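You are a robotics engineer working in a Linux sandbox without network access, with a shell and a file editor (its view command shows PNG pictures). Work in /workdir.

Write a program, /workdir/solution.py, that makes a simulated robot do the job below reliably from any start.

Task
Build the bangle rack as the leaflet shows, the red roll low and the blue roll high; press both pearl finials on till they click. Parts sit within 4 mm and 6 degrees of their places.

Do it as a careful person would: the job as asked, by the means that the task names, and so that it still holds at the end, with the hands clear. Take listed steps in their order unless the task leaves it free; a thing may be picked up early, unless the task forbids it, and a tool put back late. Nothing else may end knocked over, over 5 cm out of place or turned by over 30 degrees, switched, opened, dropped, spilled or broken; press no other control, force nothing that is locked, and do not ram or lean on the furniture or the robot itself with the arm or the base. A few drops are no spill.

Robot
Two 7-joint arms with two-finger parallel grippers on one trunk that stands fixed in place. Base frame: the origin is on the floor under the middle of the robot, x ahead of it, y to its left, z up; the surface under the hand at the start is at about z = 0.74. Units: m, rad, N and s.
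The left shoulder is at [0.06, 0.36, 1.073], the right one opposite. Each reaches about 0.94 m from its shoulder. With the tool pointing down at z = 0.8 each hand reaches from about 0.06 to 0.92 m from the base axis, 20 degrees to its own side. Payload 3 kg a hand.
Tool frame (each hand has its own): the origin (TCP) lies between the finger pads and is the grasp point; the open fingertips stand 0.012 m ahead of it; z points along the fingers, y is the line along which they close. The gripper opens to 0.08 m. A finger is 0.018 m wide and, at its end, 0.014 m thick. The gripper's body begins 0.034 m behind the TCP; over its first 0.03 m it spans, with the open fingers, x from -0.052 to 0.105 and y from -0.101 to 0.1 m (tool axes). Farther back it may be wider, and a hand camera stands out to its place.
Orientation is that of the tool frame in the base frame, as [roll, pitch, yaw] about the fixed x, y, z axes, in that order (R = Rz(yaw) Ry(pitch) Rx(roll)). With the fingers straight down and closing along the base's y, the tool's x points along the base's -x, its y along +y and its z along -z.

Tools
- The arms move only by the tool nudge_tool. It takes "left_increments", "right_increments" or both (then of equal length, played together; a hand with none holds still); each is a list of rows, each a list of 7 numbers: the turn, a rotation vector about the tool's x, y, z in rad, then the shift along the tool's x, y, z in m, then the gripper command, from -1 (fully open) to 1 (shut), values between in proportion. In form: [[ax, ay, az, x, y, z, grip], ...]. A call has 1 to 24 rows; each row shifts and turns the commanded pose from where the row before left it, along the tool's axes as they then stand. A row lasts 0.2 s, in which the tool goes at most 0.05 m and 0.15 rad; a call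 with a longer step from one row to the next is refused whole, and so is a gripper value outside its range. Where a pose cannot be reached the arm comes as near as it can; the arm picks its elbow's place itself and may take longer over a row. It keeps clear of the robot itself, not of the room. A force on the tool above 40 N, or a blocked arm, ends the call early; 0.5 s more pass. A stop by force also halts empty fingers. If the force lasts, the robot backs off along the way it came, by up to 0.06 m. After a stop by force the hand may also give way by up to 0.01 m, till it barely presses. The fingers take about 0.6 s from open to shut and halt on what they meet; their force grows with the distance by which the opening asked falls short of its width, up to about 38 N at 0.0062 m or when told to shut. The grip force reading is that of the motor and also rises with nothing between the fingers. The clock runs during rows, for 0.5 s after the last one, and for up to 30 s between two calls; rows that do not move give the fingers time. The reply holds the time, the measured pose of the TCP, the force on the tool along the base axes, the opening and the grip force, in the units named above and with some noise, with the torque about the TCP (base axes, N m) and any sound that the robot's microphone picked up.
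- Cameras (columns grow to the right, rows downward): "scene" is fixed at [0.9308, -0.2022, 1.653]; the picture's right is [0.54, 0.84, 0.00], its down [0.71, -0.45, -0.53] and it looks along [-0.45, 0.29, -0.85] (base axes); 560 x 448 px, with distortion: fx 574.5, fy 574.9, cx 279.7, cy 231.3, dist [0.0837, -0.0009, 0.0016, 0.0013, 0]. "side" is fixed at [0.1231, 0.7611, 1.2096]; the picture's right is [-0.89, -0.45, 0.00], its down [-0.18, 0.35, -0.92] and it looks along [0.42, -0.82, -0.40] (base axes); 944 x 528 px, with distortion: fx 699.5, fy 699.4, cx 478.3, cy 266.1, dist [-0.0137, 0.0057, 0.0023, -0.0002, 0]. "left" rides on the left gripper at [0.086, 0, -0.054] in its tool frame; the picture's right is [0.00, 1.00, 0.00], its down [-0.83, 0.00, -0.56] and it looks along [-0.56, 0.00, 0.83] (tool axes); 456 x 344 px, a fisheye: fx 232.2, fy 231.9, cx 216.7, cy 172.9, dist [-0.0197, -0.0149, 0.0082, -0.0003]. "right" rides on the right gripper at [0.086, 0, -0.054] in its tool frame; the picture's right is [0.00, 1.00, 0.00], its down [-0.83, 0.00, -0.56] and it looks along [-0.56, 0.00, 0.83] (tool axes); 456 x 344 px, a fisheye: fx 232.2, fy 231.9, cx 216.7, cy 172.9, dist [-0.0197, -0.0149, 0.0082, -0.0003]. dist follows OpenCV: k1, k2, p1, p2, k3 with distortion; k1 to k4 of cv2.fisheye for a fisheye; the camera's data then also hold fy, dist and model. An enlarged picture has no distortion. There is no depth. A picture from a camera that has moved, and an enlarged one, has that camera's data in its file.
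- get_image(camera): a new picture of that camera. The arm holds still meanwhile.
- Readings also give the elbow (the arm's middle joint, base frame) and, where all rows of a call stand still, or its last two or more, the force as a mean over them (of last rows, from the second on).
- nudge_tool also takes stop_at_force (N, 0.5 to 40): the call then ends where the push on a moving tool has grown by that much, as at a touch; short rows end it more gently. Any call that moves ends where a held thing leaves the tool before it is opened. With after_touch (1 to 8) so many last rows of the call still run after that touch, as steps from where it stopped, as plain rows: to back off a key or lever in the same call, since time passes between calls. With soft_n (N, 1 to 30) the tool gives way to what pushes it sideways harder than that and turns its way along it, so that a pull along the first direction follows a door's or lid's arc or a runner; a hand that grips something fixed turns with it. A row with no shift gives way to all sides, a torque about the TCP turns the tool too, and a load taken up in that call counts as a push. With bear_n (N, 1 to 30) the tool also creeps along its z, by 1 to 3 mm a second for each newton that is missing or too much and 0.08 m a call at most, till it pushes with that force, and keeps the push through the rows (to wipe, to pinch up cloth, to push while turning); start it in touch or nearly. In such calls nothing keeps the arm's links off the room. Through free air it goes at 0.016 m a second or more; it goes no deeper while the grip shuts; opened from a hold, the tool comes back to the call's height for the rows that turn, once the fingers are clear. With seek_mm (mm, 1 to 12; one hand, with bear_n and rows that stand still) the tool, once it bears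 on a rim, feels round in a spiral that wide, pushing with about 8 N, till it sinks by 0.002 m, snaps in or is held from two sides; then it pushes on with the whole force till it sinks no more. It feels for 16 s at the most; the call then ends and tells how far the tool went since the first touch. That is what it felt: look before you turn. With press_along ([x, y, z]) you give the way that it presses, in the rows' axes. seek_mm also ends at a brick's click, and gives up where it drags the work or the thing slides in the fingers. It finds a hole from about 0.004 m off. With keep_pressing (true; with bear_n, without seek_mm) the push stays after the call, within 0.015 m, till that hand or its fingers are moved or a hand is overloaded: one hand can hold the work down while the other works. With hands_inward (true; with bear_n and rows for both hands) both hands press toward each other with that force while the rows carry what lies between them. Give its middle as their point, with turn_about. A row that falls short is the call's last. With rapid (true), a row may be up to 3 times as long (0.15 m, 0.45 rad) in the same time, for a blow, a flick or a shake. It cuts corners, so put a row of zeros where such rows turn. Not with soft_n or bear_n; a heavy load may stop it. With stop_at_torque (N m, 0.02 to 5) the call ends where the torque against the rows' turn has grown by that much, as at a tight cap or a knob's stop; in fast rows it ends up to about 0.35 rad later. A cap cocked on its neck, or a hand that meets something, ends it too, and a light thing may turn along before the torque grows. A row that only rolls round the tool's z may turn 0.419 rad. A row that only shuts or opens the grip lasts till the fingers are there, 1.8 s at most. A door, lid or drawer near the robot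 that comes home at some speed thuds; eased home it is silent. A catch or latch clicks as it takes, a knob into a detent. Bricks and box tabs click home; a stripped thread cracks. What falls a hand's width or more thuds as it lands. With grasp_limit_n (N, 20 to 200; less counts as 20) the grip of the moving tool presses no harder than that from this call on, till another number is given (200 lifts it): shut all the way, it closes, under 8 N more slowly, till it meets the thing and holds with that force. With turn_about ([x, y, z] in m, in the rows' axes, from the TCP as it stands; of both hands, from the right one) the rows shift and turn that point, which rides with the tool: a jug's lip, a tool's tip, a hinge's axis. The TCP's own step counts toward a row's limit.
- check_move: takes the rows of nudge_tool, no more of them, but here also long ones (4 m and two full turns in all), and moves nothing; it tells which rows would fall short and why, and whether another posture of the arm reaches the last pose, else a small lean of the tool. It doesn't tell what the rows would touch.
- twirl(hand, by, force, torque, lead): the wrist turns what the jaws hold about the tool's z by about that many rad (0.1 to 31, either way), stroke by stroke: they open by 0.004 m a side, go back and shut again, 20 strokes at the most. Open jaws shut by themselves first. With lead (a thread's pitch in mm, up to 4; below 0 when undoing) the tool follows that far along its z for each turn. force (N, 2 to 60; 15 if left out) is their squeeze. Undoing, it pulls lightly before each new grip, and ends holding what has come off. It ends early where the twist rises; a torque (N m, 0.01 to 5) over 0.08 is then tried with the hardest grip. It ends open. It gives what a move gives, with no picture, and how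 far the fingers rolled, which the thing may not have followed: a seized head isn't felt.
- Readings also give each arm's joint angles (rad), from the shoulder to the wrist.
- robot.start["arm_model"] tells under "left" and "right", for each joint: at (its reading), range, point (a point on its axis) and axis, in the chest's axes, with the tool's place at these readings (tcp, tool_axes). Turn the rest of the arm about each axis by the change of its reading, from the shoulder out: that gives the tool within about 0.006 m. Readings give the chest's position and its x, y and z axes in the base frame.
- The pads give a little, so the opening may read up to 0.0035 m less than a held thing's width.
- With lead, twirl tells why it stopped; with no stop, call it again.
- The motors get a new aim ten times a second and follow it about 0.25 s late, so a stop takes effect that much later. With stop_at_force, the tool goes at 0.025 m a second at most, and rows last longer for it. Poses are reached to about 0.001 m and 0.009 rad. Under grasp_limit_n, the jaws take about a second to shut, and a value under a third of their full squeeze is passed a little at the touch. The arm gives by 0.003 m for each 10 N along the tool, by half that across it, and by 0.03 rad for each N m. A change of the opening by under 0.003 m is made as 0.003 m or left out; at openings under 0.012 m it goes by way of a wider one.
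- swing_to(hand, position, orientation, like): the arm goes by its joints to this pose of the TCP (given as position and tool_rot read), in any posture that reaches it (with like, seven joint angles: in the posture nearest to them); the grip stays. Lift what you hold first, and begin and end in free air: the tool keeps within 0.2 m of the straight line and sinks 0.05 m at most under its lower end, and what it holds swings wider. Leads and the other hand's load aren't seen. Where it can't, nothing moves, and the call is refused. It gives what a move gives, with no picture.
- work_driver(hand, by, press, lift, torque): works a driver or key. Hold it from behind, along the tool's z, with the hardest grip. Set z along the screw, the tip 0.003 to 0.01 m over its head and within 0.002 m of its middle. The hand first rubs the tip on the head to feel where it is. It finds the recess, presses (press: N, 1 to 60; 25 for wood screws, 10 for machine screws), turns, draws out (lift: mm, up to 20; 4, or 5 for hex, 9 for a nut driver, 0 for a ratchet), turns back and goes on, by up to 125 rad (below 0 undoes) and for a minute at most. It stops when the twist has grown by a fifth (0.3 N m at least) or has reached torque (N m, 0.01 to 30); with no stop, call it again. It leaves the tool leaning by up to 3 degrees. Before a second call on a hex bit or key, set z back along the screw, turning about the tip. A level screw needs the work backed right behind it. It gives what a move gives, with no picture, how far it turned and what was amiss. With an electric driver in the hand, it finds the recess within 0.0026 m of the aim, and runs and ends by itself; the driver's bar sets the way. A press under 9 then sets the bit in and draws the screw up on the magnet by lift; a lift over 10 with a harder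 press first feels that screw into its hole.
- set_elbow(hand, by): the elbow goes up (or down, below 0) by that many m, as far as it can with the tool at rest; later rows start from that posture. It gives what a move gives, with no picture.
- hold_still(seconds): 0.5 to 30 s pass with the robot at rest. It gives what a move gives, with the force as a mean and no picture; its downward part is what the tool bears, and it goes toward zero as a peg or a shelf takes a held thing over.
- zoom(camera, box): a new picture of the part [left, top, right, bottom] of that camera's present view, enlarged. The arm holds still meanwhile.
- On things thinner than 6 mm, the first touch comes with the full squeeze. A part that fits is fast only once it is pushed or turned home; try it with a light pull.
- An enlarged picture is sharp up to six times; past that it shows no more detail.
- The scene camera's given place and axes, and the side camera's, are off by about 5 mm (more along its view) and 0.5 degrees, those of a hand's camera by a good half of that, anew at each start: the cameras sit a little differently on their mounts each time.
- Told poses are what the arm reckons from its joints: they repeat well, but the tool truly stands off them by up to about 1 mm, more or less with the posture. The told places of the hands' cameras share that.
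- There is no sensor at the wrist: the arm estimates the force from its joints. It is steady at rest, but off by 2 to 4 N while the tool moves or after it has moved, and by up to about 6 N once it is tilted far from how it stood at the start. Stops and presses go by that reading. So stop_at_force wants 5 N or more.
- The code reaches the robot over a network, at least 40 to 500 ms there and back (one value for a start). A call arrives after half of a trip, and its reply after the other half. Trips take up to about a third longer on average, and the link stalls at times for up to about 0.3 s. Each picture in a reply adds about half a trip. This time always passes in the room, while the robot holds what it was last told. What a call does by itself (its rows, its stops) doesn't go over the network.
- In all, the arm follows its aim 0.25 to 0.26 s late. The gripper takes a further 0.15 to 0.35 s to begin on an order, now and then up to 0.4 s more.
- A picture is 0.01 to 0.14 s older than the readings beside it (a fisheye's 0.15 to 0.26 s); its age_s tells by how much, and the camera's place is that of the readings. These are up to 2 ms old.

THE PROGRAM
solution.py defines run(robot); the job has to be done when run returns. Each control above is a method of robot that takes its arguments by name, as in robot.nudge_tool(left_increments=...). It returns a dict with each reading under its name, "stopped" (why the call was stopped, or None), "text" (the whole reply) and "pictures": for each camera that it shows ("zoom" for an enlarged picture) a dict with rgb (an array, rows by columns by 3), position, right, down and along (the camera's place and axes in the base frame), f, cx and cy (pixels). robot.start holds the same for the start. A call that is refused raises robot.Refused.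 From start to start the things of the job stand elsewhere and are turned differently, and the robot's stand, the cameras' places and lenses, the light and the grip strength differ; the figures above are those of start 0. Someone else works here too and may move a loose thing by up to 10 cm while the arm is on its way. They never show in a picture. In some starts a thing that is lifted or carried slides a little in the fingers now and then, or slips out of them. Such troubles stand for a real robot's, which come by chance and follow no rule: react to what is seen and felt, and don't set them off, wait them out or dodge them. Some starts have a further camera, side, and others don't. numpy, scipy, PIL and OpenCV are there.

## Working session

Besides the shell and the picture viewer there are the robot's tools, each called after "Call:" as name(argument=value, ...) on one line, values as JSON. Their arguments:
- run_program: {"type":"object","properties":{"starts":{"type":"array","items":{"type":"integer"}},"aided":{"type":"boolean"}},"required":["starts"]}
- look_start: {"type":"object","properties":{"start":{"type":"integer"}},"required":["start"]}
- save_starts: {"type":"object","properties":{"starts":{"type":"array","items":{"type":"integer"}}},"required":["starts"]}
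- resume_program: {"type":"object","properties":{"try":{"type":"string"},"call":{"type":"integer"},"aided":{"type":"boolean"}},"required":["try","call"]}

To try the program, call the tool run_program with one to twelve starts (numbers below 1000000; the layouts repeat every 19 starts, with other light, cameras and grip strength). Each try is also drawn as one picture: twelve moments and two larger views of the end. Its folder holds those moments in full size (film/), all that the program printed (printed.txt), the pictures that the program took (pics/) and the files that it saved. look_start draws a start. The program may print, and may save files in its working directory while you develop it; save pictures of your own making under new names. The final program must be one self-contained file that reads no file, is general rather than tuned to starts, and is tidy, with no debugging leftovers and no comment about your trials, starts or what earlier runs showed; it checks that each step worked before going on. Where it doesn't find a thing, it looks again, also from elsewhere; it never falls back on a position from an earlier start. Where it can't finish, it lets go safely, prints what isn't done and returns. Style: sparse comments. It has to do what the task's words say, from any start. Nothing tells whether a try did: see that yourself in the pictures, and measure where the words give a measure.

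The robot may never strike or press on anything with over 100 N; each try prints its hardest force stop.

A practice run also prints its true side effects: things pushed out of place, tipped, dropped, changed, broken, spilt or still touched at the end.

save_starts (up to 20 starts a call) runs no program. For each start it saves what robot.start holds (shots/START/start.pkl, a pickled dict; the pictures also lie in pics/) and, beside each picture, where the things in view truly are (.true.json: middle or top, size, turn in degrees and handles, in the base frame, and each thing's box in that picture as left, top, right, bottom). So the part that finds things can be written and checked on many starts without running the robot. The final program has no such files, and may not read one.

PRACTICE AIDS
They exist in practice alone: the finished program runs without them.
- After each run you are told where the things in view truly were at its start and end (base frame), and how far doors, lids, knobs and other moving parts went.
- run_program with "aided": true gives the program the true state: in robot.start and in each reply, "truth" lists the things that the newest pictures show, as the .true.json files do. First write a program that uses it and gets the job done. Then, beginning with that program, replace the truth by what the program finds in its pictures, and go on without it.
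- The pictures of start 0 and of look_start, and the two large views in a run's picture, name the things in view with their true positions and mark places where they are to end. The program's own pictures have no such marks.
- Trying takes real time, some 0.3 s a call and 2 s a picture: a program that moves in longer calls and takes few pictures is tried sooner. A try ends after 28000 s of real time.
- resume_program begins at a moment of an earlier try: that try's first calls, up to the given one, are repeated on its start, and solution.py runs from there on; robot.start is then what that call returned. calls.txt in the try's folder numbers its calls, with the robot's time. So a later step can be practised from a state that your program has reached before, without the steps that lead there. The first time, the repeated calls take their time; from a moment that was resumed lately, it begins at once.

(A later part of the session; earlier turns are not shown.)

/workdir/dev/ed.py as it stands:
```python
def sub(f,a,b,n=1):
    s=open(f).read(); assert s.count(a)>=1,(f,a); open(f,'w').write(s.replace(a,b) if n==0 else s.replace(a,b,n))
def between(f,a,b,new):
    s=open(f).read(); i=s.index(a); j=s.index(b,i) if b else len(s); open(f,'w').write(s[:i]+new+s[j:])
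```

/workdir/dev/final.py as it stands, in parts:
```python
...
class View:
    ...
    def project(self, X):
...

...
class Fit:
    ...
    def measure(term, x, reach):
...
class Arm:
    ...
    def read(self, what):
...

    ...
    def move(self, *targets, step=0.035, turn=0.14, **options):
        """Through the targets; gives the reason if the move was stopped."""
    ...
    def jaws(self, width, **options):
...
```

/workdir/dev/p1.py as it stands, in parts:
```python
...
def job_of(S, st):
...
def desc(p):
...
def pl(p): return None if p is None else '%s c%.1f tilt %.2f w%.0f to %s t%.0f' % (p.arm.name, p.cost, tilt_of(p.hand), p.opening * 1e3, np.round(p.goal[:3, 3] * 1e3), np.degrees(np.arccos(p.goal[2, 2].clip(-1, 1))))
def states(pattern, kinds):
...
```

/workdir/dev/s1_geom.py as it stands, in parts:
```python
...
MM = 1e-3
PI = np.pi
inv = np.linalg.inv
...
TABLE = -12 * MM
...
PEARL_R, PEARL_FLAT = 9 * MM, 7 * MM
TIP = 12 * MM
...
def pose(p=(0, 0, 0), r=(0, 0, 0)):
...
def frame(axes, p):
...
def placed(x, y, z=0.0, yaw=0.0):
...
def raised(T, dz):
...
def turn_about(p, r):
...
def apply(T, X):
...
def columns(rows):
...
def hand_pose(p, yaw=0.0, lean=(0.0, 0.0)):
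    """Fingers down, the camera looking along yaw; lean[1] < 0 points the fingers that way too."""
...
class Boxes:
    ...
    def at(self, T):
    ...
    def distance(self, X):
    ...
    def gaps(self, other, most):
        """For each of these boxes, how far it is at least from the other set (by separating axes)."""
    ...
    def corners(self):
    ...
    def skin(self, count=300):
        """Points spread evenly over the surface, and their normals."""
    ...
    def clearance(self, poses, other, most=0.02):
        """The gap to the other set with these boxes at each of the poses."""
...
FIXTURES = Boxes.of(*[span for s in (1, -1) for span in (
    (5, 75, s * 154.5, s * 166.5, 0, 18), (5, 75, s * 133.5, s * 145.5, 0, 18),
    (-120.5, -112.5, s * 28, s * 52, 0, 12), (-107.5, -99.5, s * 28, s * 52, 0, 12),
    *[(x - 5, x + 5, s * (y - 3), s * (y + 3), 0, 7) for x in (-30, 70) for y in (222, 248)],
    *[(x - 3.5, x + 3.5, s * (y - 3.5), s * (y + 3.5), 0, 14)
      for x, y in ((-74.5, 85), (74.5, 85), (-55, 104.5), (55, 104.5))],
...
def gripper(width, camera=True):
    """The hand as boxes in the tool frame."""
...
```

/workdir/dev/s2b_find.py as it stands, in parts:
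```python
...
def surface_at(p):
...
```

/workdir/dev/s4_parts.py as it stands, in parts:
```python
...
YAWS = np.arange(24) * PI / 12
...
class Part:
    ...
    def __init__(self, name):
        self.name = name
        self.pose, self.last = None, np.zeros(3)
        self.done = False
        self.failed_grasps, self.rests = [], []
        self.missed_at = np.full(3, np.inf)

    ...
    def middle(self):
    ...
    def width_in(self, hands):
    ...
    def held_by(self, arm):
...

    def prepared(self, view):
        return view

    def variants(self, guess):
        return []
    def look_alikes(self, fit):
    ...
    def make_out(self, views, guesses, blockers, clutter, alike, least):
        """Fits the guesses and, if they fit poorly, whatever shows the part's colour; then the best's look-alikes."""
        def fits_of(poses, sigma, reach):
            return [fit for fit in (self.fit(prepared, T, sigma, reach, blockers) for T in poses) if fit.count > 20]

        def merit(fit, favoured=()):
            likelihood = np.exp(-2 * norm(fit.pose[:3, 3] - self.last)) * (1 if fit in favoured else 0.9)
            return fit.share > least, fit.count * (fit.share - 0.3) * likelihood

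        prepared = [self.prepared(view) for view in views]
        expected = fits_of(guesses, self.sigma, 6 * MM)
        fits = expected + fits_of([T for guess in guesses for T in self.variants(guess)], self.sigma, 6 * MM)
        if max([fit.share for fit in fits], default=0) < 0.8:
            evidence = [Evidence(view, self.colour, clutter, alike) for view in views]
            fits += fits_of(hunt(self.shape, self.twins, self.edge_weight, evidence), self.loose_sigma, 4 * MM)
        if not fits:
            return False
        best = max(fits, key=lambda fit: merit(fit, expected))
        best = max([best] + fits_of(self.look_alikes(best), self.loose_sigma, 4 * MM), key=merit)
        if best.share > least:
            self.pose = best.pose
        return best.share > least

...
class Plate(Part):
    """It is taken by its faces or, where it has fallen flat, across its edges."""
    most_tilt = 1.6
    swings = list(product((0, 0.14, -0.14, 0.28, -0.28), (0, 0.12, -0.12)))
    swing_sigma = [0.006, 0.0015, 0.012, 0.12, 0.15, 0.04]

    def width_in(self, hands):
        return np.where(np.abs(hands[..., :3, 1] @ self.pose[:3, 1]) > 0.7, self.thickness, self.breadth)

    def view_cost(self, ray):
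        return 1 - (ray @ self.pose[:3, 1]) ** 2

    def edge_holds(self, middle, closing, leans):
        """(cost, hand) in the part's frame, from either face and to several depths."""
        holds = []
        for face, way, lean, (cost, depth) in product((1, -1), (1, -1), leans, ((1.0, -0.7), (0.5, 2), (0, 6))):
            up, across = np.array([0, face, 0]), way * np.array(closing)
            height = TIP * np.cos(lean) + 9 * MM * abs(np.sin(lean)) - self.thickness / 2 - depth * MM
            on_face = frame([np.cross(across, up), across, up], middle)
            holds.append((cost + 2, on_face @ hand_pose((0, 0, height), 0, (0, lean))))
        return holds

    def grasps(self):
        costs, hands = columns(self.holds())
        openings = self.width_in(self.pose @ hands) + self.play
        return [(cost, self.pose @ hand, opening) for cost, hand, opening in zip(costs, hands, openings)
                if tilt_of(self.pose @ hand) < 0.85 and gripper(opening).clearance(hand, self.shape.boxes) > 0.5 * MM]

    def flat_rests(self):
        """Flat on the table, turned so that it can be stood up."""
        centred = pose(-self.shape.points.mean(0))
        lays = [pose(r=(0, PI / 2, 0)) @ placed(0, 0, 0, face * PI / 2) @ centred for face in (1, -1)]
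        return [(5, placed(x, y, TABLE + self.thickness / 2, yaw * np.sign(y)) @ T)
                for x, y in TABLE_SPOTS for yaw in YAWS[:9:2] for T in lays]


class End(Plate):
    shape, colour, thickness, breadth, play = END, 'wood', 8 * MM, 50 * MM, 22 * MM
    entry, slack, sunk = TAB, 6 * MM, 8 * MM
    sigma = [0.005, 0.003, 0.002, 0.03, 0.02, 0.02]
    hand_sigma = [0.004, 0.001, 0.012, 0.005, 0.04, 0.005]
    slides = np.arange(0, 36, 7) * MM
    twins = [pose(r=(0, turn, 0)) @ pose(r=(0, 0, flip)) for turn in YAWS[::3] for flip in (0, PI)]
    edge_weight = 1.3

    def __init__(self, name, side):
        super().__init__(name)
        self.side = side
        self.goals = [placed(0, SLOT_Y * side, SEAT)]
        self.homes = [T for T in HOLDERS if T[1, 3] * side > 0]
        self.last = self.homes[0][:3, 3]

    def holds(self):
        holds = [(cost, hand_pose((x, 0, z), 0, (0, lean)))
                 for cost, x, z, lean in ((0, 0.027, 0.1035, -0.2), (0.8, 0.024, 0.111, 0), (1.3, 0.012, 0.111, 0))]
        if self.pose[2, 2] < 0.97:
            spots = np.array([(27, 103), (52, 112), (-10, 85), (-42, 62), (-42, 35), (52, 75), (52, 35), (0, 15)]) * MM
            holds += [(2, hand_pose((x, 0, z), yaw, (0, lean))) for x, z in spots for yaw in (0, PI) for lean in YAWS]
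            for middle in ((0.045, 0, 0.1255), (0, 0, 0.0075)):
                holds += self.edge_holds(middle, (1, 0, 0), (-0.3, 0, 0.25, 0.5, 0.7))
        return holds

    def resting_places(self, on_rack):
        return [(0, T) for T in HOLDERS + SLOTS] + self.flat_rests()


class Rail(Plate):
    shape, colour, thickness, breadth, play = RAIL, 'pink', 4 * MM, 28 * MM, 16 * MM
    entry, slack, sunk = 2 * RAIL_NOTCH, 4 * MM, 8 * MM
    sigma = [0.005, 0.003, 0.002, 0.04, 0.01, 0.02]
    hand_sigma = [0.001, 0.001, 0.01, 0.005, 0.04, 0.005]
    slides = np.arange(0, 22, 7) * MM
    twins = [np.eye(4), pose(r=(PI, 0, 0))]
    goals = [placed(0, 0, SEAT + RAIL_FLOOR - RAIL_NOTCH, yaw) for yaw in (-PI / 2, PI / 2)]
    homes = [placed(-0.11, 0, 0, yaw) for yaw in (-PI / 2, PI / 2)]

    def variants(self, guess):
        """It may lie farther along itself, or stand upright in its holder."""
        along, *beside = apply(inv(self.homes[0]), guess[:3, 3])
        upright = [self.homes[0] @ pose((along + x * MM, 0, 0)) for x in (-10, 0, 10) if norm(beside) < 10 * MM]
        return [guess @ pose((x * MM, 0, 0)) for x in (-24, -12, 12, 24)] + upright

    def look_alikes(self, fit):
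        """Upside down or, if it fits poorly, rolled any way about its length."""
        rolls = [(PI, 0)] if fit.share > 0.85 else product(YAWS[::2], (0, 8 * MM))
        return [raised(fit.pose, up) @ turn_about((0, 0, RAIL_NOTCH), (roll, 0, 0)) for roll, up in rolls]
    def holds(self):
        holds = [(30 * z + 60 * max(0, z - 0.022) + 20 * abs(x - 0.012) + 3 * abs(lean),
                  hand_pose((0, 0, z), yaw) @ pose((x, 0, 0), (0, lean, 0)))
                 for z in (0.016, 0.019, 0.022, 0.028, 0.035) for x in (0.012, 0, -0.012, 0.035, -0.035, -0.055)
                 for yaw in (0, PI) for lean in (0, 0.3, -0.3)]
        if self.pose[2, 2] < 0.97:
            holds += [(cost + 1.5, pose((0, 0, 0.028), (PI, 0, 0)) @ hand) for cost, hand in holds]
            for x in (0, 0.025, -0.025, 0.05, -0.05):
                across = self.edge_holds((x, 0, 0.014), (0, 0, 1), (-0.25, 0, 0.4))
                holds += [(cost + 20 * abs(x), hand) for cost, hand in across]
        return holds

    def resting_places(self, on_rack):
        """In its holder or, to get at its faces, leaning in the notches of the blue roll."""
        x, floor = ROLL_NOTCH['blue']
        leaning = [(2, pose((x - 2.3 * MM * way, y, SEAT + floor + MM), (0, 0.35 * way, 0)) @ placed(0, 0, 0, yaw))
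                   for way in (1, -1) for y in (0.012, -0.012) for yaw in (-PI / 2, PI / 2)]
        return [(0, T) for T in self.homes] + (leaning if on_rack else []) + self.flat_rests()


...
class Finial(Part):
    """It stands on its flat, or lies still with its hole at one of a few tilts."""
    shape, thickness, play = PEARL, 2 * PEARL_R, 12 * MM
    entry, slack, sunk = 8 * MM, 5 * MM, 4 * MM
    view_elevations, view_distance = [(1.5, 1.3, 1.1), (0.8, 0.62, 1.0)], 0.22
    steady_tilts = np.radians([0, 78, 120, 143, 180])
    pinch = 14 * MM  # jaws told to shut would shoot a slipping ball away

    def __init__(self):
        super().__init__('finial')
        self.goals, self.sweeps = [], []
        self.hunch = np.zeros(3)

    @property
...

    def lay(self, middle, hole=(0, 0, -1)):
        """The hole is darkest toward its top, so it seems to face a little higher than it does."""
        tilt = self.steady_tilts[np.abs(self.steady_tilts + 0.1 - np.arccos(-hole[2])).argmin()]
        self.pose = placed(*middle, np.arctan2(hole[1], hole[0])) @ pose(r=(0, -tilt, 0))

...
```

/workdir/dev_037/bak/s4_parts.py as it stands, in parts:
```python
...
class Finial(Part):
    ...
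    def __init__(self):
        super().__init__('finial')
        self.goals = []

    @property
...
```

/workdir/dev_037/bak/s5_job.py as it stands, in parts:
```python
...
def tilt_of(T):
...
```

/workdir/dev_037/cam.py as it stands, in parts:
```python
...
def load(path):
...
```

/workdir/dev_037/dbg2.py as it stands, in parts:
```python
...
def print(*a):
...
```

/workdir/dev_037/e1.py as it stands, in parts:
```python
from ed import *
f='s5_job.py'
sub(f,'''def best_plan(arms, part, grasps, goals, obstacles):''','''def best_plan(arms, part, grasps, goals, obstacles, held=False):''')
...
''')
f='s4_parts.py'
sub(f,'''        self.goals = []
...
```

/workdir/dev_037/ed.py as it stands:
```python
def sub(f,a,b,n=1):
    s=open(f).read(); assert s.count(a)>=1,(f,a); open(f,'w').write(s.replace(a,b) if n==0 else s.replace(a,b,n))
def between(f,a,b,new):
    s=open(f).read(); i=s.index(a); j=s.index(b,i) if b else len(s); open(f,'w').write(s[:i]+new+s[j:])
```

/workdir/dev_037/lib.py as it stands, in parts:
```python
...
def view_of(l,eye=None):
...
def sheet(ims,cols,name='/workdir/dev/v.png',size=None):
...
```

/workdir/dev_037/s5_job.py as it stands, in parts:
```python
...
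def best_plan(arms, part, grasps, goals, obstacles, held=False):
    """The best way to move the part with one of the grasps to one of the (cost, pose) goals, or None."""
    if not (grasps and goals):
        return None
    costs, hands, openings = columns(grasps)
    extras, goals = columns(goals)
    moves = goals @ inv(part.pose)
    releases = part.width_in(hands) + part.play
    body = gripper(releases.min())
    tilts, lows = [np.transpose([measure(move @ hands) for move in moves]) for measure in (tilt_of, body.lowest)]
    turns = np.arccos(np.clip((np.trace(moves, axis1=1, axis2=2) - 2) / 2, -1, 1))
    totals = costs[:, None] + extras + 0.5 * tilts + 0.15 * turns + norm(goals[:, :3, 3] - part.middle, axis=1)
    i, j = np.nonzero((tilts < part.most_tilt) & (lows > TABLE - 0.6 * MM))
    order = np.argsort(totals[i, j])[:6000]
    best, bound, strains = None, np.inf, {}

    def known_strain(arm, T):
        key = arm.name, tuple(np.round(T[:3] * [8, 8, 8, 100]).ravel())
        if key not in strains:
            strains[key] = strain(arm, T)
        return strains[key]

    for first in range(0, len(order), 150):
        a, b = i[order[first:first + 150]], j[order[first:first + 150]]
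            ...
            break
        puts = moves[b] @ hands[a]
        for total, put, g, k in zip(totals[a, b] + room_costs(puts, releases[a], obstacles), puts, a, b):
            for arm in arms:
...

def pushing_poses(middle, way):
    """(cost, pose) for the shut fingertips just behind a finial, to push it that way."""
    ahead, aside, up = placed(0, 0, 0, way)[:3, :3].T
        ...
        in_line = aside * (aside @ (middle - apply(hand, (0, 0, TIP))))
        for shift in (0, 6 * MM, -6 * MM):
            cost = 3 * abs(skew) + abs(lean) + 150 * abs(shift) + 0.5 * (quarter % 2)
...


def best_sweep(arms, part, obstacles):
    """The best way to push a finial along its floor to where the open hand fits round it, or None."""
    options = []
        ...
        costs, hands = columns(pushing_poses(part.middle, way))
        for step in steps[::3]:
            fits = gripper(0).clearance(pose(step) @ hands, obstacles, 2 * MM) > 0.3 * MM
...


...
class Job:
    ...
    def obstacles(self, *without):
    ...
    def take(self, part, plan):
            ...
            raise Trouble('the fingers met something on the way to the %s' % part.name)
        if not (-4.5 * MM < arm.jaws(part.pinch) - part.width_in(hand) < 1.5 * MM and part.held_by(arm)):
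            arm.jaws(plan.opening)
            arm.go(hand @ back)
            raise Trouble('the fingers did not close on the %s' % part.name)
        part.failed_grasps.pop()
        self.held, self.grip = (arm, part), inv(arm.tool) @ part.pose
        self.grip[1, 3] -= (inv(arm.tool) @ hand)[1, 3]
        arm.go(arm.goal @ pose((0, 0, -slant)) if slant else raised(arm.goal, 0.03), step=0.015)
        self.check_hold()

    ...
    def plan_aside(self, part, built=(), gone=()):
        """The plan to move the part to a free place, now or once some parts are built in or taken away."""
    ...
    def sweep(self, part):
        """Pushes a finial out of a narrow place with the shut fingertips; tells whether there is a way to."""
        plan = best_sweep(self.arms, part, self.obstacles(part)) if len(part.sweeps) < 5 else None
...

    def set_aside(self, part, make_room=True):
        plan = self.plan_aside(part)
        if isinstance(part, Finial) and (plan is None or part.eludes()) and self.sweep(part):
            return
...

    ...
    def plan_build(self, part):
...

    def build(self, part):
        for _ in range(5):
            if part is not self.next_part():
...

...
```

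```bash
cd /workdir/dev; cat > e8.py <<'EOF'
from ed import *
f='s4_parts.py'
sub(f,'''        self.failed_grasps, self.rests = [], []
''','''        self.failed_grasps, self.rests, self.sweeps = [], [], []
''')
sub(f,'''        self.goals, self.sweeps = [], []
''','''        self.goals = []
''')
sub(f,'''    def prepared(self, view):
        return view

''','''    def skew(self, hand):
        return 0.0

    def gripped(self, hand):
        """Its pose once the jaws have shut on it."""
        return self.pose

    def eludes(self):
        return False

    def can_slide(self, steps, obstacles):
        return False

    def prepared(self, view):
        return view

''')
sub(f,'''        best = max([best] + fits_of(self.look_alikes(best), self.loose_sigma, 4 * MM), key=merit)
''','''        if len(views) < 3:
            best = max([best] + fits_of(self.look_alikes(best), self.loose_sigma, 4 * MM), key=merit)
''')
between(f,'''    def grasps(self):
        costs, hands = columns(self.holds())''','''    def flat_rests''','''    def grasps(self):
        grasps = [(cost, self.pose @ hand) for cost, hand in self.holds() if tilt_of(self.pose @ hand) < 0.85]
        grasps = [(cost, hand, round(self.width_in(hand) + self.play + 0.042 * abs(np.sin(self.skew(hand))), 3))
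                  for cost, hand in grasps]
        boxes = self.boxes
        return [grasp for grasp in grasps if gripper(grasp[2]).clearance(grasp[1], boxes) > 0.5 * MM]

    def can_slide(self, steps, obstacles):
        poses = [pose(step) @ self.pose for step in steps]
        return self.middle[2] < 0.05 and self.shape.boxes.clearance(poses, obstacles, MM).min() > -2 * MM

    def tail(self, ahead):
        """Where a ball on the floor would have to lie, for fingers that push it that way to push this plate."""
        points = apply(self.pose, self.shape.skin[0]) - self.middle
        reach = (points @ ahead)[np.abs(np.cross(points, ahead)[:, 2]) < 0.014].min()
        x, y, _ = rear = self.middle + (reach - 2 * MM) * ahead
        return np.array([x, y, surface_at(rear) + 7.5 * MM]) + PEARL_R * ahead

    def later_grasps(self, shift):
        spots = apply(self.pose, self.shape.skin[0][:12]) + shift
        return 0.05, [hand_pose((*p[:2], surface_at(p) + 0.015), yaw) for p in spots for yaw in YAWS[::3]]

''')
sub(f,'''    def holds(self):
        holds = [(30 * z''','''    def hinged(self, angle):
        """A turn about its lower edge, in its own frame."""
        return turn_about((0, 0, self.breadth * (self.pose[2, 2] < 0)), (angle, 0, 0))

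    def skew(self, hand):
        _, across, up = hand[:3, 1] @ self.pose[:3, :3]
        return np.arctan(up / across) if abs(across) > 0.7 else 0.0

    def gripped(self, hand):
        return self.pose @ self.hinged(self.skew(hand))

    def holds(self):
        """Where it lies aslant, also with the hand more upright than it, so that the jaws raise it as they shut."""
        holds = [(30 * z''')
sub(f,'''                holds += [(cost + 20 * abs(x), hand) for cost, hand in across]
        return holds
''','''                holds += [(cost + 20 * abs(x), hand) for cost, hand in across]
        slant = -np.arctan2(self.pose[2, 1] * np.sign(self.pose[2, 2]), abs(self.pose[2, 2]))
        from_above = flip if self.pose[2, 2] < 0 else np.eye(4)
        holds += [(3 + 3 * skew + 30 * z + 10 * abs(x),
                   self.hinged(np.sign(slant) * skew) @ from_above @ hand_pose((x, 0, z), yaw))
                  for skew in (0.25, 0.5, 0.7) if skew < abs(slant) < 1.25
                  for z in (0.019, 0.023, 0.028) for x in np.arange(-4, 5) * 0.015 for yaw in (0, PI)]
        return holds
''')
sub(f,'''        if self.pose[2, 2] < 0.97:
            holds += [(cost + 1.5, pose((0, 0, 0.028), (PI, 0, 0)) @ hand) for cost, hand in holds]
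''','''        flip = pose((0, 0, self.breadth), (PI, 0, 0))
        if self.pose[2, 2] < 0.97:
            holds += [(cost + 1.5, flip @ hand) for cost, hand in holds]
''')
sub(f,'''        """In its holder or, to get at its faces, leaning in the notches of the blue roll."""''',
'''        """In its holder; leaning in the blue roll's notches, to get at its faces; upside down and about to lie flat."""''')
sub(f,'''        return [(0, T) for T in self.homes] + (leaning if on_rack else []) + self.flat_rests()
''','''        toppling = [(7, placed(x, y, TABLE + 27.4 * MM, yaw) @ pose(r=(PI + 0.3, 0, 0)))
                    for x, y in TABLE_SPOTS for yaw in YAWS[::3]]
        return [(0, T) for T in self.homes] + (leaning if on_rack else []) + self.flat_rests() + toppling
''')
sub(f,'''    def lay(self, middle''','''    def can_slide(self, steps, obstacles):
        track = self.middle + steps
        return obstacles.distance(track[2:] + [0, 0, 2 * MM]).min() >= 7.5 * MM and np.ptp(surface_at(track)) == 0

    def tail(self, ahead):
        return self.middle

    def later_grasps(self, shift):
        return 0.034, [hand_pose(self.middle + shift + [0, 0, 7 * MM], yaw) for yaw in YAWS]

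    def lay(self, middle''')
f='s5_job.py'
sub(f,'''    moves = goals @ inv(part.pose)
''','''    grips = inv([part.pose if held else part.gripped(hand) for hand in hands]) @ hands
''')
sub(f,'''measure(move @ hands) for move in moves]) for measure in (tilt_of, body.lowest)]
    turns = np.arccos(np.clip((np.trace(moves, axis1=1, axis2=2) - 2) / 2, -1, 1))
''','''measure(goal @ grips) for goal in goals]) for measure in (tilt_of, body.lowest)]
    turns = np.arccos(np.clip((np.trace(goals @ inv(part.pose), axis1=1, axis2=2) - 2) / 2, -1, 1))
''')
sub(f,'puts = moves[b] @ hands[a]','puts = goals[b] @ grips[a]')
sub(f,'just behind a finial, to push','just behind a ball, to push')
between(f,'''    """The best way to push a finial along''','''        for step in steps[::3]:''','''    """The best way to push a part along its floor to where the open hand fits round it, or None."""
    options = []
    for way, length in product(YAWS, (0.03, 0.05, 0.08, 0.11)):
        ahead = placed(0, 0, 0, way)[:3, 0]
        steps = np.linspace(0, length, 19)[:, None] * ahead
        if not part.can_slide(steps, obstacles):
            continue
        opening, later = part.later_grasps(steps[-1])
        room = np.mean(gripper(opening).clearance(later, obstacles, 2 * MM) > MM)
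        if room == 0:
            continue
        costs, hands = columns(pushing_poses(part.tail(ahead), way))
''')
sub(f,'''        if not (-4.5 * MM < arm.jaws(part.pinch) - part.width_in(hand) < 1.5 * MM and part.held_by(arm)):
''','''        arm.jaws(part.pinch)
        grip = inv(arm.tool) @ part.gripped(hand)
        grip[1, 3] -= (inv(arm.tool) @ hand)[1, 3]
        if abs(part.skew(hand)) > 0.1:
            arm.move(raised(arm.goal, 0.008), step=0.002)
        if not (-4.5 * MM < arm.width - part.width_in(hand) < 1.5 * MM and part.held_by(arm)):
''')
sub(f,'''        self.held, self.grip = (arm, part), inv(arm.tool) @ part.pose
        self.grip[1, 3] -= (inv(arm.tool) @ hand)[1, 3]
''','''        self.held, self.grip = (arm, part), grip
''')
sub(f,'"""Pushes a finial out of','"""Pushes a part out of')
sub(f,'if isinstance(part, Finial) and (plan is None or part.eludes()) and self.sweep(part):','if (plan is None or part.eludes()) and self.sweep(part):')
sub(f,'''    def build(self, part):
        for _ in range(5):''','''    def build(self, part):
        for _ in range(8):''')
EOF
python3 e8.py
cat > p2.py <<'EOF'
from p1 import *
S = pickle.load(open('/workdir/runs/042_start2021/states.pkl', 'rb')); st = S['states'][5]
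def rail(x, z, tilt, y=0):
    return pose((x * MM, y * MM, z * MM), (0, np.radians(tilt), 0)) @ placed(0, 0, 0, PI / 2) @ pose((0, 0, -0.014))
cases = dict(A=(-96, 11.3, -46), A2=(-96, 11.3, 134), B=(-124, 11, 48), B2=(-124, 11, -132), C=(-83, 9.2, 58), C2=(-83, 9.2, -122), D=(-148, -4.5, 67), D2=(-148, -4.5, -113),
             gap=(-85, 2, 90), front=(-135, 2, 90), holder_up=(-110, 14, 180), red_up=(-42, 96, 180), blue_up=(45, 135, 160), plinth=(0, 24, 90), plinth2=(-50, 24, 90), behind=(90, 2, 90))
for name, c in cases.items():
    if len(sys.argv) > 1 and name not in sys.argv: continue
    job = job_of(S, st); p = job.rail; p.pose = rail(*c)
    t0 = time.time()
    b = job.plan_build(p); a = None if b else job.plan_aside(p)
    s = best_sweep(job.arms, p, job.obstacles(p)) if not (a or b) else None
    q = b or a
    print(name, 'gap %.1f' % (p.shape.boxes.clearance(p.pose, job.obstacles(p)) * 1e3), '| build', pl(b), '| aside', pl(a), q and 'skew %.2f hand %s' % (p.skew(q.hand), np.round(q.hand[:3, 3] * 1e3)), '| sweep', s and '%s c%.1f from %s by %s tilt %.2f' % (s.arm.name, s.cost, np.round(s.hand[:3, 3] * 1e3), np.round((s.goal - s.hand)[:3, 3] * 1e3), tilt_of(s.hand)), '%.0fs' % (time.time() - t0), flush=True)
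print([(p.name, np.round(p.middle * 1e3)) for p in job.parts])
EOF
python3 p2.py
```

```text
A gap -0.1 | build right c5.2 tilt 0.55 w30 to [ 0.  0. 89.] t0 | aside None skew 0.25 hand [-101.   -0.   25.] | sweep None 0s
A2 gap -0.1 | build None | aside right c12.7 tilt 0.55 w30 to [  80. -380.   15.] t163 skew 0.25 hand [-101.    0.   25.] | sweep None 0s
B gap -0.4 | build left c5.6 tilt 0.34 w40 to [ 0.  0. 89.] t0 | aside None skew -0.50 hand [-125.    0.   28.] | sweep None 0s
B2 gap -0.4 | build None | aside left c13.0 tilt 0.34 w40 to [ 80. 380.  15.] t163 skew -0.50 hand [-125.   -0.   28.] | sweep None 0s
C gap -3.4 | build None | aside None None | sweep None 0s
C2 gap -3.4 | build None | aside None None | sweep None 0s
D gap -3.0 | build None | aside None None | sweep None 0s
D2 gap -3.0 | build None | aside None None | sweep None 0s
gap gap -4.0 | build None | aside None None | sweep None 0s
front gap -0.0 | build None | aside left c7.2 tilt 0.40 w44 to [ 40.  12. 123.] t20 skew 0.00 hand [-135.    0.   15.] | sweep None 0s
holder_up gap -0.0 | build None | aside right c9.9 tilt 0.00 w20 to [  80. -380.   15.] t163 skew -0.00 hand [-110.  -12.   22.] | sweep None 0s
red_up gap -0.7 | build None | aside left c9.8 tilt 0.00 w20 to [ 80. 380.  15.] t163 skew -0.00 hand [-42.  12. 104.] | sweep None 0s
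blue_up gap -4.9 | build None | aside right c9.8 tilt 0.35 w20 to [  80. -380.   15.] t163 skew -0.00 hand [ 42. -12. 143.] | sweep None 1s
plinth gap -3.9 | build None | aside None None | sweep None 0s
plinth2 gap -4.1 | build None | aside right c7.0 tilt 0.40 w44 to [ 40.  12. 123.] t20 skew 0.00 hand [-50. -50.  37.] | sweep None 0s
behind gap -2.0 | build None | aside None None | sweep None 0s
[('left end', array([ 9., 76., 73.])), ('right end', array([  8., -75.,  73.])), ('tie rail', array([90., -0.,  2.])), ('red roll', array([-54., 357.,   5.])), ('blue roll', array([ -65., -247.,   17.])), ('finial', array([-125., -152.,    8.])), ('finial', array([ 123., -177.,    7.]))]
```

```bash
cd /workdir/dev; grep -n "tie rail" ../runs/042_start40013/notes.txt | head -20; cat > v1.py <<'EOF'
from lib import *
import re
log=load('042',40013)
notes=open('/workdir/runs/042_start40013/notes.txt').read()
Ls=[int(x) for x in re.findall(r'study \w+ tie rail L(\d+)',notes)]
L=Ls[2]
ims=[]
for i in (L-1,L):
    v=view_of(log[i]); im=v.rgb.astype(np.uint8).copy(); im2=im.copy()
    for c in FIXTURES.corners():
        q=v.project(c)
        for a in range(8):
            for b in range(a):
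                if bin(a^b).count('1')==1 and abs(q).max()<3000: cv2.line(im2,tuple(np.round(q[a]).astype(int)),tuple(np.round(q[b]).astype(int)),(0,255,0),1)
    ims+=[im,im2]; print(im.shape)
sheet(ims,2)
EOF
python3 v1.py
```

```text
10:#65 t86 spot True tie rail L16 sh 0.82 est [-110.    -0.4   13.8] err [-0.  -0.4 -0.2] yaw -90.0 tilt 0 cpu3.1
46:#185 t275 study True tie rail L40 sh 0.83 est [-109.6    0.2   14.6] err [0.4 0.2 0.6] yaw -90.0 tilt 0 off 141.0
47:#185 take tie rail right c0.71 hand [-109.7  -11.8   16.7    1.6   -0.     0. ] w0.020 to [0. 0.] t0
48:#191 t285 confirm tie rail L41 sh 0.97 est [-109.8   -0.6   14.4] err [ 0.2 -0.6  0.4] yaw -90.0 tilt 0
50:#197 t292 check_hold tie rail L42 sh 0.99 est [-109.8   -1.6   43.3] err [ 0.2 -0.6  0.3] yaw -90.0 tilt 0 tool [-109.6  -12.6   46.2] F [-0.1 -0.5 -0.3] w 0.0038 grip [-11.    0.1  16.9]
51:>> trouble: FORCED DROP tie rail f0.70 at [  0. -11. 164.]
54:#214 t316 spot True tie rail L45 sh 0.80 est [-83.   -2.4   8.9] err [ 0.  -1.4 -0.1] yaw -90.0 tilt 122 cpu4.0
55:#222 t331 study True tie rail L47 sh 0.76 est [-82.9  -1.3   9.9] err [ 0.1 -0.3  0.9] yaw -90.0 tilt 122 off 149.4
57:#233 t346 study True tie rail L49 sh 0.75 est [-82.6  -1.3   9.3] err [ 0.4 -0.3  0.3] yaw -90.0 tilt 122 off 149.7
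58:>> trouble: there is no room to take the tie rail
61:#245 t361 study True tie rail L52 sh 0.74 est [-82.7  -1.   10.1] err [ 0.3 -0.   1.1] yaw -90.0 tilt 122 off 149.2
63:#253 t372 study True tie rail L54 sh 0.75 est [-83.1  -1.1  10.4] err [-0.1 -0.1  1.4] yaw -90.0 tilt 122 off 149.3
64:>> trouble: there is no room to take the tie rail
67:#265 t388 study True tie rail L57 sh 0.75 est [-82.5  -1.1   9.8] err [ 0.5 -0.1  0.8] yaw -90.0 tilt 122 off 149.3
69:#273 t398 study True tie rail L59 sh 0.71 est [-83.1  -1.2  10.3] err [-0.1 -0.2  1.3] yaw -90.0 tilt 122 off 149.4
70:>> trouble: there is no room to take the tie rail
73:#285 t414 study True tie rail L62 sh 0.76 est [-82.6  -1.1  10.1] err [ 0.4 -0.1  1.1] yaw -90.0 tilt 122 off 149.1
75:#293 t425 study True tie rail L64 sh 0.68 est [-82.8  -1.2  10.1] err [ 0.2 -0.2  1.1] yaw -90.0 tilt 122 off 149.4
76:>> trouble: there is no room to take the tie rail
79:#305 t441 study True tie rail L67 sh 0.75 est [-82.9  -1.2  10.1] err [ 0.1 -0.2  1.1] yaw -90.0 tilt 122 off 149.2
(456, 456, 3)
(456, 456, 3)
```

View /workdir/dev/v.png

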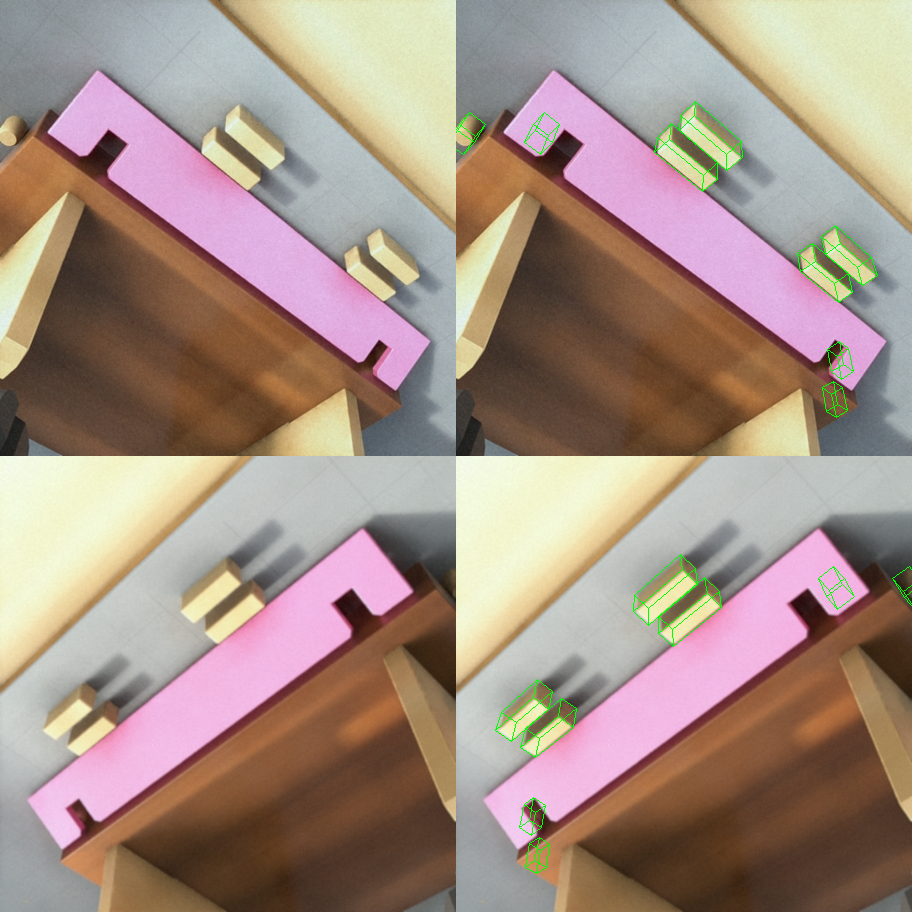

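```bash
cd /workdir/dev; cat > e9.py <<'EOF'
from ed import *
f='s4_parts.py'
sub(f,'''        poses = [pose(step) @ self.pose for step in steps]
        return self.middle[2] < 0.05 and self.shape.boxes.clearance(poses, obstacles, MM).min() > -2 * MM
''','''        gaps = self.shape.boxes.clearance([pose(step) @ self.pose for step in steps], obstacles, 0.0)
        return self.middle[2] < 0.05 and gaps.min() > gaps[0] - 1.5 * MM
''')
EOF
python3 e9.py; python3 p2.py C C2 D D2 behind; python3 - <<'EOF'
from p1 import *
for name,i,S,st in list(states('043_start2018',[0,1]))+list(states('042_start2023',[2]))+list(states('042_start40013',[2])):
    job=job_of(S,st); p=job.parts[st['k']]
    if job.plan_aside(p): continue
    t0=time.time(); s = best_sweep(job.arms, p, job.obstacles(p))
    print(name,i,desc(p),s and '%s c%.1f from %s by %s tilt %.2f' % (s.arm.name, s.cost, np.round(s.hand[:3, 3] * 1e3), np.round((s.goal - s.hand)[:3, 3] * 1e3), tilt_of(s.hand)), '%.0fs' % (time.time() - t0))
EOF
```

```text
C gap -3.4 | build None | aside None None | sweep None 1s
C2 gap -3.4 | build None | aside None None | sweep right c3.7 from [ -94. -116.   17.] by [ 0. 30.  0.] tilt 0.44 1s
D gap -3.0 | build None | aside None None | sweep right c-2.4 from [-122.   -0.   14.] by [-50.   0.   0.] tilt 0.00 6s
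D2 gap -3.0 | build None | aside None None | sweep right c-2.4 from [-121.   -0.   14.] by [-50.   0.   0.] tilt 0.00 6s
behind gap -2.0 | build None | aside None None | sweep None 2s
[('left end', array([ 9., 76., 73.])), ('right end', array([  8., -75.,  73.])), ('tie rail', array([90., -0.,  2.])), ('red roll', array([-54., 357.,   5.])), ('blue roll', array([ -65., -247.,   17.])), ('finial', array([-125., -152.,    8.])), ('finial', array([ 123., -177.,    7.]))]
043_start2018 1 c [94. 55. 19.] tilt 101 long-slope -14 left c-0.9 from [ 94. 143.  14.] by [  0. -30.   0.] tilt 0.00 3s
042_start2023 5 c [-148.   -7.   -1.] tilt 113 long-slope 2 right c-2.5 from [-119.    1.   14.] by [-48. -13.   0.] tilt 0.00 5s
042_start40013 5 c [-83.  -1.  10.] tilt 122 long-slope 0 right c2.8 from [ -94. -114.   17.] by [ 0. 30.  0.] tilt 0.44 1s
```

```bash
cd /workdir/dev; cat > e10.py <<'EOF'
from ed import *
f='s4_parts.py'
between(f,'''    def edge_holds(self, middle''','''    def grasps(self):
        grasps = [(cost, self.pose''','''    def edge_holds(self, leans):
        """(cost, hand) in the part's frame, from either face and to several depths."""
        holds = []
        for (extra, middle), face, way, lean in product(self.edge_spots, (1, -1), (1, -1), leans):
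            up, across = np.array([0, face, 0]), way * np.array(self.edge_way)
            on_face = frame([np.cross(across, up), across, up], middle)
            height = TIP * np.cos(lean) + 9 * MM * abs(np.sin(lean)) - self.thickness / 2
            holds += [(extra + cost, on_face @ hand_pose((0, 0, height - depth * MM), 0, (0, lean)))
                      for cost, depth in ((3.0, -0.7), (2.5, 2), (2.0, 6))]
        return holds

''')
between(f,'''        spots = apply(self.pose, self.shape.skin[0][:12])''','''    def flat_rests''','''        x, y, _ = self.pose[:3, :3] @ self.edge_way
        spots = apply(self.pose, [middle for _, middle in self.edge_spots]) + shift
        return self.breadth + self.play, [hand_pose((*p[:2], surface_at(p) + 0.014), np.arctan2(y, x) + turn)
                                          for p in spots for turn in (PI / 2, -PI / 2)]

''')
sub(f,'''            for middle in ((0.045, 0, 0.1255), (0, 0, 0.0075)):
                holds += self.edge_holds(middle, (1, 0, 0), (-0.3, 0, 0.25, 0.5, 0.7))
''','''            holds += self.edge_holds((-0.3, 0, 0.25, 0.5, 0.7))
''')
sub(f,'''    edge_weight = 1.3
''','''    edge_weight = 1.3
    edge_spots, edge_way = [(0, (0.045, 0, 0.1255)), (0, (0, 0, 0.0075))], (1, 0, 0)
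''')
sub(f,'''            holds += [(cost + 1.5, flip @ hand) for cost, hand in holds]
            for x in (0, 0.025, -0.025, 0.05, -0.05):
                across = self.edge_holds((x, 0, 0.014), (0, 0, 1), (-0.25, 0, 0.4))
                holds += [(cost + 20 * abs(x), hand) for cost, hand in across]
''','''            holds += [(cost + 1.5, flip @ hand) for cost, hand in holds] + self.edge_holds((-0.25, 0, 0.4))
''')
sub(f,'''    homes = [placed(-0.11, 0, 0, yaw) for yaw in (-PI / 2, PI / 2)]
''','''    homes = [placed(-0.11, 0, 0, yaw) for yaw in (-PI / 2, PI / 2)]
    spots = np.array([0, 12, -12, 25, -25, 50, -50, 87, -87]) * MM
    edge_spots, edge_way = [(20 * abs(x), (x, 0, 0.014)) for x in spots], (0, 0, 1)
''')
sub(f,'for x in np.arange(-4, 5) * 0.015 for yaw','for x in self.spots for yaw')
sub(f,'''    most_tilt = 1.6
''','''    most_tilt, push_shifts = 1.6, (0, 6, -6, 12, -12)
''')
sub(f,'''    view_elevations, view_distance = [(1.5, 1.3, 1.1), (0.8, 0.62, 1.0)], 0.22
''','''    view_elevations, view_distance, push_shifts = [(1.5, 1.3, 1.1), (0.8, 0.62, 1.0)], 0.22, (0, 6, -6)
''')
f='s5_job.py'
sub(f,'def pushing_poses(middle, way):','def pushing_poses(middle, way, shifts):')
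sub(f,'for shift in (0, 6 * MM, -6 * MM):','for shift in np.multiply(shifts, MM):')
sub(f,'pushing_poses(part.tail(ahead), way)','pushing_poses(part.tail(ahead), way, part.push_shifts)')
sub(f,'product(YAWS, (0.03, 0.05, 0.08, 0.11))','product(YAWS, (0.03, 0.04, 0.05, 0.08, 0.11))')
EOF
python3 e10.py; python3 p2.py; cat > p3.py <<'EOF'
from p1 import *
for name,i,S,st in list(states('043_start2018',[0,1]))+list(states('042_start2023',[2]))+list(states('042_start40013',[2])):
    job=job_of(S,st); p=job.parts[st['k']]
    if job.plan_aside(p): continue
    t0=time.time(); s = best_sweep(job.arms, p, job.obstacles(p))
    print(name,i,desc(p),s and '%s c%.1f from %s by %s tilt %.2f' % (s.arm.name, s.cost, np.round(s.hand[:3, 3] * 1e3), np.round((s.goal - s.hand)[:3, 3] * 1e3), tilt_of(s.hand)), '%.0fs' % (time.time() - t0))
    if s:
        p.pose=pose((s.goal-s.hand)[:3,3])@p.pose; print('   then',pl(job.plan_build(p)),pl(job.plan_aside(p)))
EOF
python3 p3.py
```

```text
A gap -0.1 | build right c5.2 tilt 0.55 w30 to [ 0.  0. 89.] t0 | aside None skew 0.25 hand [-101.   -0.   25.] | sweep None 0s
A2 gap -0.1 | build None | aside right c12.7 tilt 0.55 w30 to [  80. -380.   15.] t163 skew 0.25 hand [-101.    0.   25.] | sweep None 1s
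B gap -0.4 | build right c5.6 tilt 0.34 w40 to [ 0.  0. 89.] t0 | aside None skew -0.50 hand [-125.    0.   28.] | sweep None 0s
B2 gap -0.4 | build None | aside right c13.0 tilt 0.34 w40 to [  80. -380.   15.] t163 skew -0.50 hand [-125.   -0.   28.] | sweep None 0s
C gap -3.4 | build None | aside None None | sweep right c4.6 from [-100. -116.   17.] by [ 0. 40.  0.] tilt 0.44 1s
C2 gap -3.4 | build None | aside None None | sweep right c4.6 from [-100. -116.   17.] by [ 0. 40.  0.] tilt 0.44 1s
D gap -3.0 | build None | aside None None | sweep right c-2.6 from [-122.   -0.   14.] by [-30.   0.   0.] tilt 0.00 7s
D2 gap -3.0 | build None | aside None None | sweep right c-2.6 from [-121.   -0.   14.] by [-30.   0.   0.] tilt 0.00 7s
gap gap -4.0 | build None | aside None None | sweep right c0.6 from [-115.   -0.   16.] by [30.  0.  0.] tilt 0.33 6s
front gap -0.0 | build None | aside left c6.6 tilt 0.40 w44 to [ 40. -12. 123.] t20 skew 0.00 hand [-135.   12.   15.] | sweep None 0s
holder_up gap -0.0 | build None | aside right c9.9 tilt 0.00 w20 to [  80. -380.   15.] t163 skew -0.00 hand [-110.  -12.   22.] | sweep None 0s
red_up gap -0.7 | build None | aside left c9.8 tilt 0.00 w20 to [ 80. 380.  15.] t163 skew -0.00 hand [-42.  12. 104.] | sweep None 0s
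blue_up gap -4.9 | build None | aside right c9.8 tilt 0.35 w20 to [  80. -380.   15.] t163 skew -0.00 hand [ 42. -12. 143.] | sweep None 1s
plinth gap -3.9 | build None | aside None None | sweep None 2s
plinth2 gap -4.1 | build None | aside right c7.0 tilt 0.40 w44 to [ 40.  12. 123.] t20 skew 0.00 hand [-50. -50.  37.] | sweep None 0s
behind gap -2.0 | build None | aside None None | sweep None 2s
[('left end', array([ 9., 76., 73.])), ('right end', array([  8., -75.,  73.])), ('tie rail', array([90., -0.,  2.])), ('red roll', array([-54., 357.,   5.])), ('blue roll', array([ -65., -247.,   17.])), ('finial', array([-125., -152.,    8.])), ('finial', array([ 123., -177.,    7.]))]
043_start2018 1 c [94. 55. 19.] tilt 101 long-slope -14 left c-1.1 from [ 94. 143.  14.] by [  0. -30.   0.] tilt 0.00 3s
   then None None
042_start2023 5 c [-148.   -7.   -1.] tilt 113 long-slope 2 right c-2.6 from [-119.    1.   14.] by [-39. -10.   0.] tilt 0.00 8s
   then None right c12.7 tilt 0.45 w44 to [  87. -368.  -10.] t90
042_start40013 5 c [-83.  -1.  10.] tilt 122 long-slope 0 right c2.8 from [ -94. -114.   17.] by [ 0. 40.  0.] tilt 0.44 1s
   then None None
```

```bash
cd /workdir/dev; cat > e11.py <<'EOF'
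from ed import *
f='s4_parts.py'
sub(f,'''        gaps = self.shape.boxes.clearance([pose(step) @ self.pose for step in steps], obstacles, 0.0)
        return self.middle[2] < 0.05 and gaps.min() > gaps[0] - 1.5 * MM
''','''        boxes = self.boxes
        least = obstacles.gaps(boxes, 0.0) - 1.5 * MM
        return self.middle[2] < 0.05 and all((obstacles.gaps(boxes.at(pose(s)), 0.0) > least).all() for s in steps)
''')
EOF
python3 e11.py; python3 p2.py C C2 D gap; python3 p3.py; grep -n "end\b" ../runs/043_start2018/notes.txt | head -8;  python3 - <<'EOF'
from p1 import *
import re
for name,i,S,st in list(states('043_start2018',[0,1]))[1:2]:
    job=job_of(S,st); p=job.parts[st['k']]
    obs=job.obstacles(p)
    for c,h,o in p.grasps():
        g=obs.gaps(gripper(o).at(h),0.002); k=g.argmin()
        gb=gripper(o).at(h).gaps(obs,0.002)
        if g[k]>-0.006: print('%.1f'%c,np.round(h[:3,3]*1e3),'tilt %.2f'%tilt_of(h),o,'gap %.1f'%(g[k]*1e3),np.round(obs.frames[k,:3,3]*1e3),gb.argmin())
log=load('043',2018)
notes=open('/workdir/runs/043_start2018/notes.txt').read()
Ls=[int(x) for x in re.findall(r'study \w+ left end L(\d+)',notes)]
L=Ls[1]
sheet([view_of(log[i]).rgb for i in (L-1,L)],2)
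EOF
```

```text
C gap -3.4 | build None | aside None None | sweep right c4.6 from [-100. -116.   17.] by [ 0. 40.  0.] tilt 0.44 1s
C2 gap -3.4 | build None | aside None None | sweep right c4.6 from [-100. -116.   17.] by [ 0. 40.  0.] tilt 0.44 1s
D gap -3.0 | build None | aside None None | sweep right c-2.6 from [-122.   -0.   14.] by [-30.   0.   0.] tilt 0.00 7s
gap gap -4.0 | build None | aside None None | sweep right c2.8 from [ -96. -113.   17.] by [ 0. 40.  0.] tilt 0.44 1s
[('left end', array([ 9., 76., 73.])), ('right end', array([  8., -75.,  73.])), ('tie rail', array([-85.,  -0.,   2.])), ('red roll', array([-54., 357.,   5.])), ('blue roll', array([ -65., -247.,   17.])), ('finial', array([-125., -152.,    8.])), ('finial', array([ 123., -177.,    7.]))]
043_start2018 1 c [94. 55. 19.] tilt 101 long-slope -14 left c-1.1 from [ 94. 143.  14.] by [  0. -30.   0.] tilt 0.00 3s
   then None None
042_start2023 5 c [-148.   -7.   -1.] tilt 113 long-slope 2 right c-2.6 from [-119.    1.   14.] by [-39. -10.   0.] tilt 0.00 8s
   then None right c12.7 tilt 0.45 w44 to [  87. -368.  -10.] t90
042_start40013 5 c [-83.  -1.  10.] tilt 122 long-slope 0 right c2.8 from [ -94. -114.   17.] by [ 0. 40.  0.] tilt 0.44 1s
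   then None None
8:#65 t88 spot True left end L16 sh 0.42 est [ 45.6 149.7  70.7] err [ 0.6 -0.3  0.7] yaw -90.0 tilt 0
9:#65 t88 spot True right end L16 sh 0.91 est [  35.6 -150.8   70.4] err [ 0.6 -0.8  0.4] yaw 90.0 tilt 0
21:#102 t169 study True left end L23 sh 0.87 est [ 44.9 150.4  71.6] err [-0.1  0.4  1.6] yaw -90.0 tilt 0 off 85.6
22:#102 take left end left c0.55 hand [ 67.  150.4 104.5   0.    0.   -0.2] w0.030 to [ 0. 75.] t0
23:#108 t177 confirm left end L24 sh 0.89 est [ 45.6 149.5  70.8] err [ 0.6 -0.5  0.8] yaw -90.0 tilt 0
25:#114 t185 check_hold left end L25 sh 0.46 est [ 45.1 149.4 100.8] err [ 0.1 -0.6  0.8] yaw -90.0 tilt 0 tool [ 67.5 149.5 133.7] F [ 0.5 -1.1  0.6] w 0.0078 grip [48.2 -0.7 95.6]
26:>> trouble: FORCED DROP left end f0.25 at [ 37.  94. 156.]
29:#129 t203 spot True left end L28 sh 0.71 est [93.  49.6 18.8] err [ 1.  -1.4 -0.2] yaw -180.0 tilt 101 cpu5.0
3.0 [54. 98. 41.] tilt 0.30 0.072 gap 2.0 [  41. -151.   10.] 0
2.5 [53. 98. 38.] tilt 0.30 0.072 gap 2.0 [  41. -151.   10.] 0
2.0 [52. 98. 34.] tilt 0.30 0.072 gap 2.0 [  41. -151.   10.] 0
3.0 [55. 98. 43.] tilt 0.50 0.072 gap 2.0 [  41. -151.   10.] 0
2.5 [54. 98. 40.] tilt 0.50 0.072 gap 2.0 [  41. -151.   10.] 0
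2.0 [53. 98. 36.] tilt 0.50 0.072 gap 1.1 [ 40. 140.   9.] 0
3.0 [55. 98. 43.] tilt 0.72 0.072 gap 2.0 [  41. -151.   10.] 0
2.5 [54. 98. 41.] tilt 0.72 0.072 gap 2.0 [  41. -151.   10.] 0
2.0 [53. 98. 37.] tilt 0.72 0.072 gap 2.0 [  41. -151.   10.] 0
3.0 [55. 98. 43.] tilt 0.54 0.072 gap 2.0 [  41. -151.   10.] 0
2.5 [54. 98. 40.] tilt 0.54 0.072 gap 2.0 [  41. -151.   10.] 0
2.0 [53. 98. 36.] tilt 0.54 0.072 gap 1.8 [ 40. 140.   9.] 3
3.0 [54. 98. 41.] tilt 0.30 0.072 gap 2.0 [  41. -151.   10.] 0
2.5 [53. 98. 38.] tilt 0.30 0.072 gap 2.0 [  41. -151.   10.] 0
2.0 [52. 98. 34.] tilt 0.30 0.072 gap 2.0 [  41. -151.   10.] 0
3.0 [55. 98. 44.] tilt 0.56 0.072 gap 2.0 [  41. -151.   10.] 0
```

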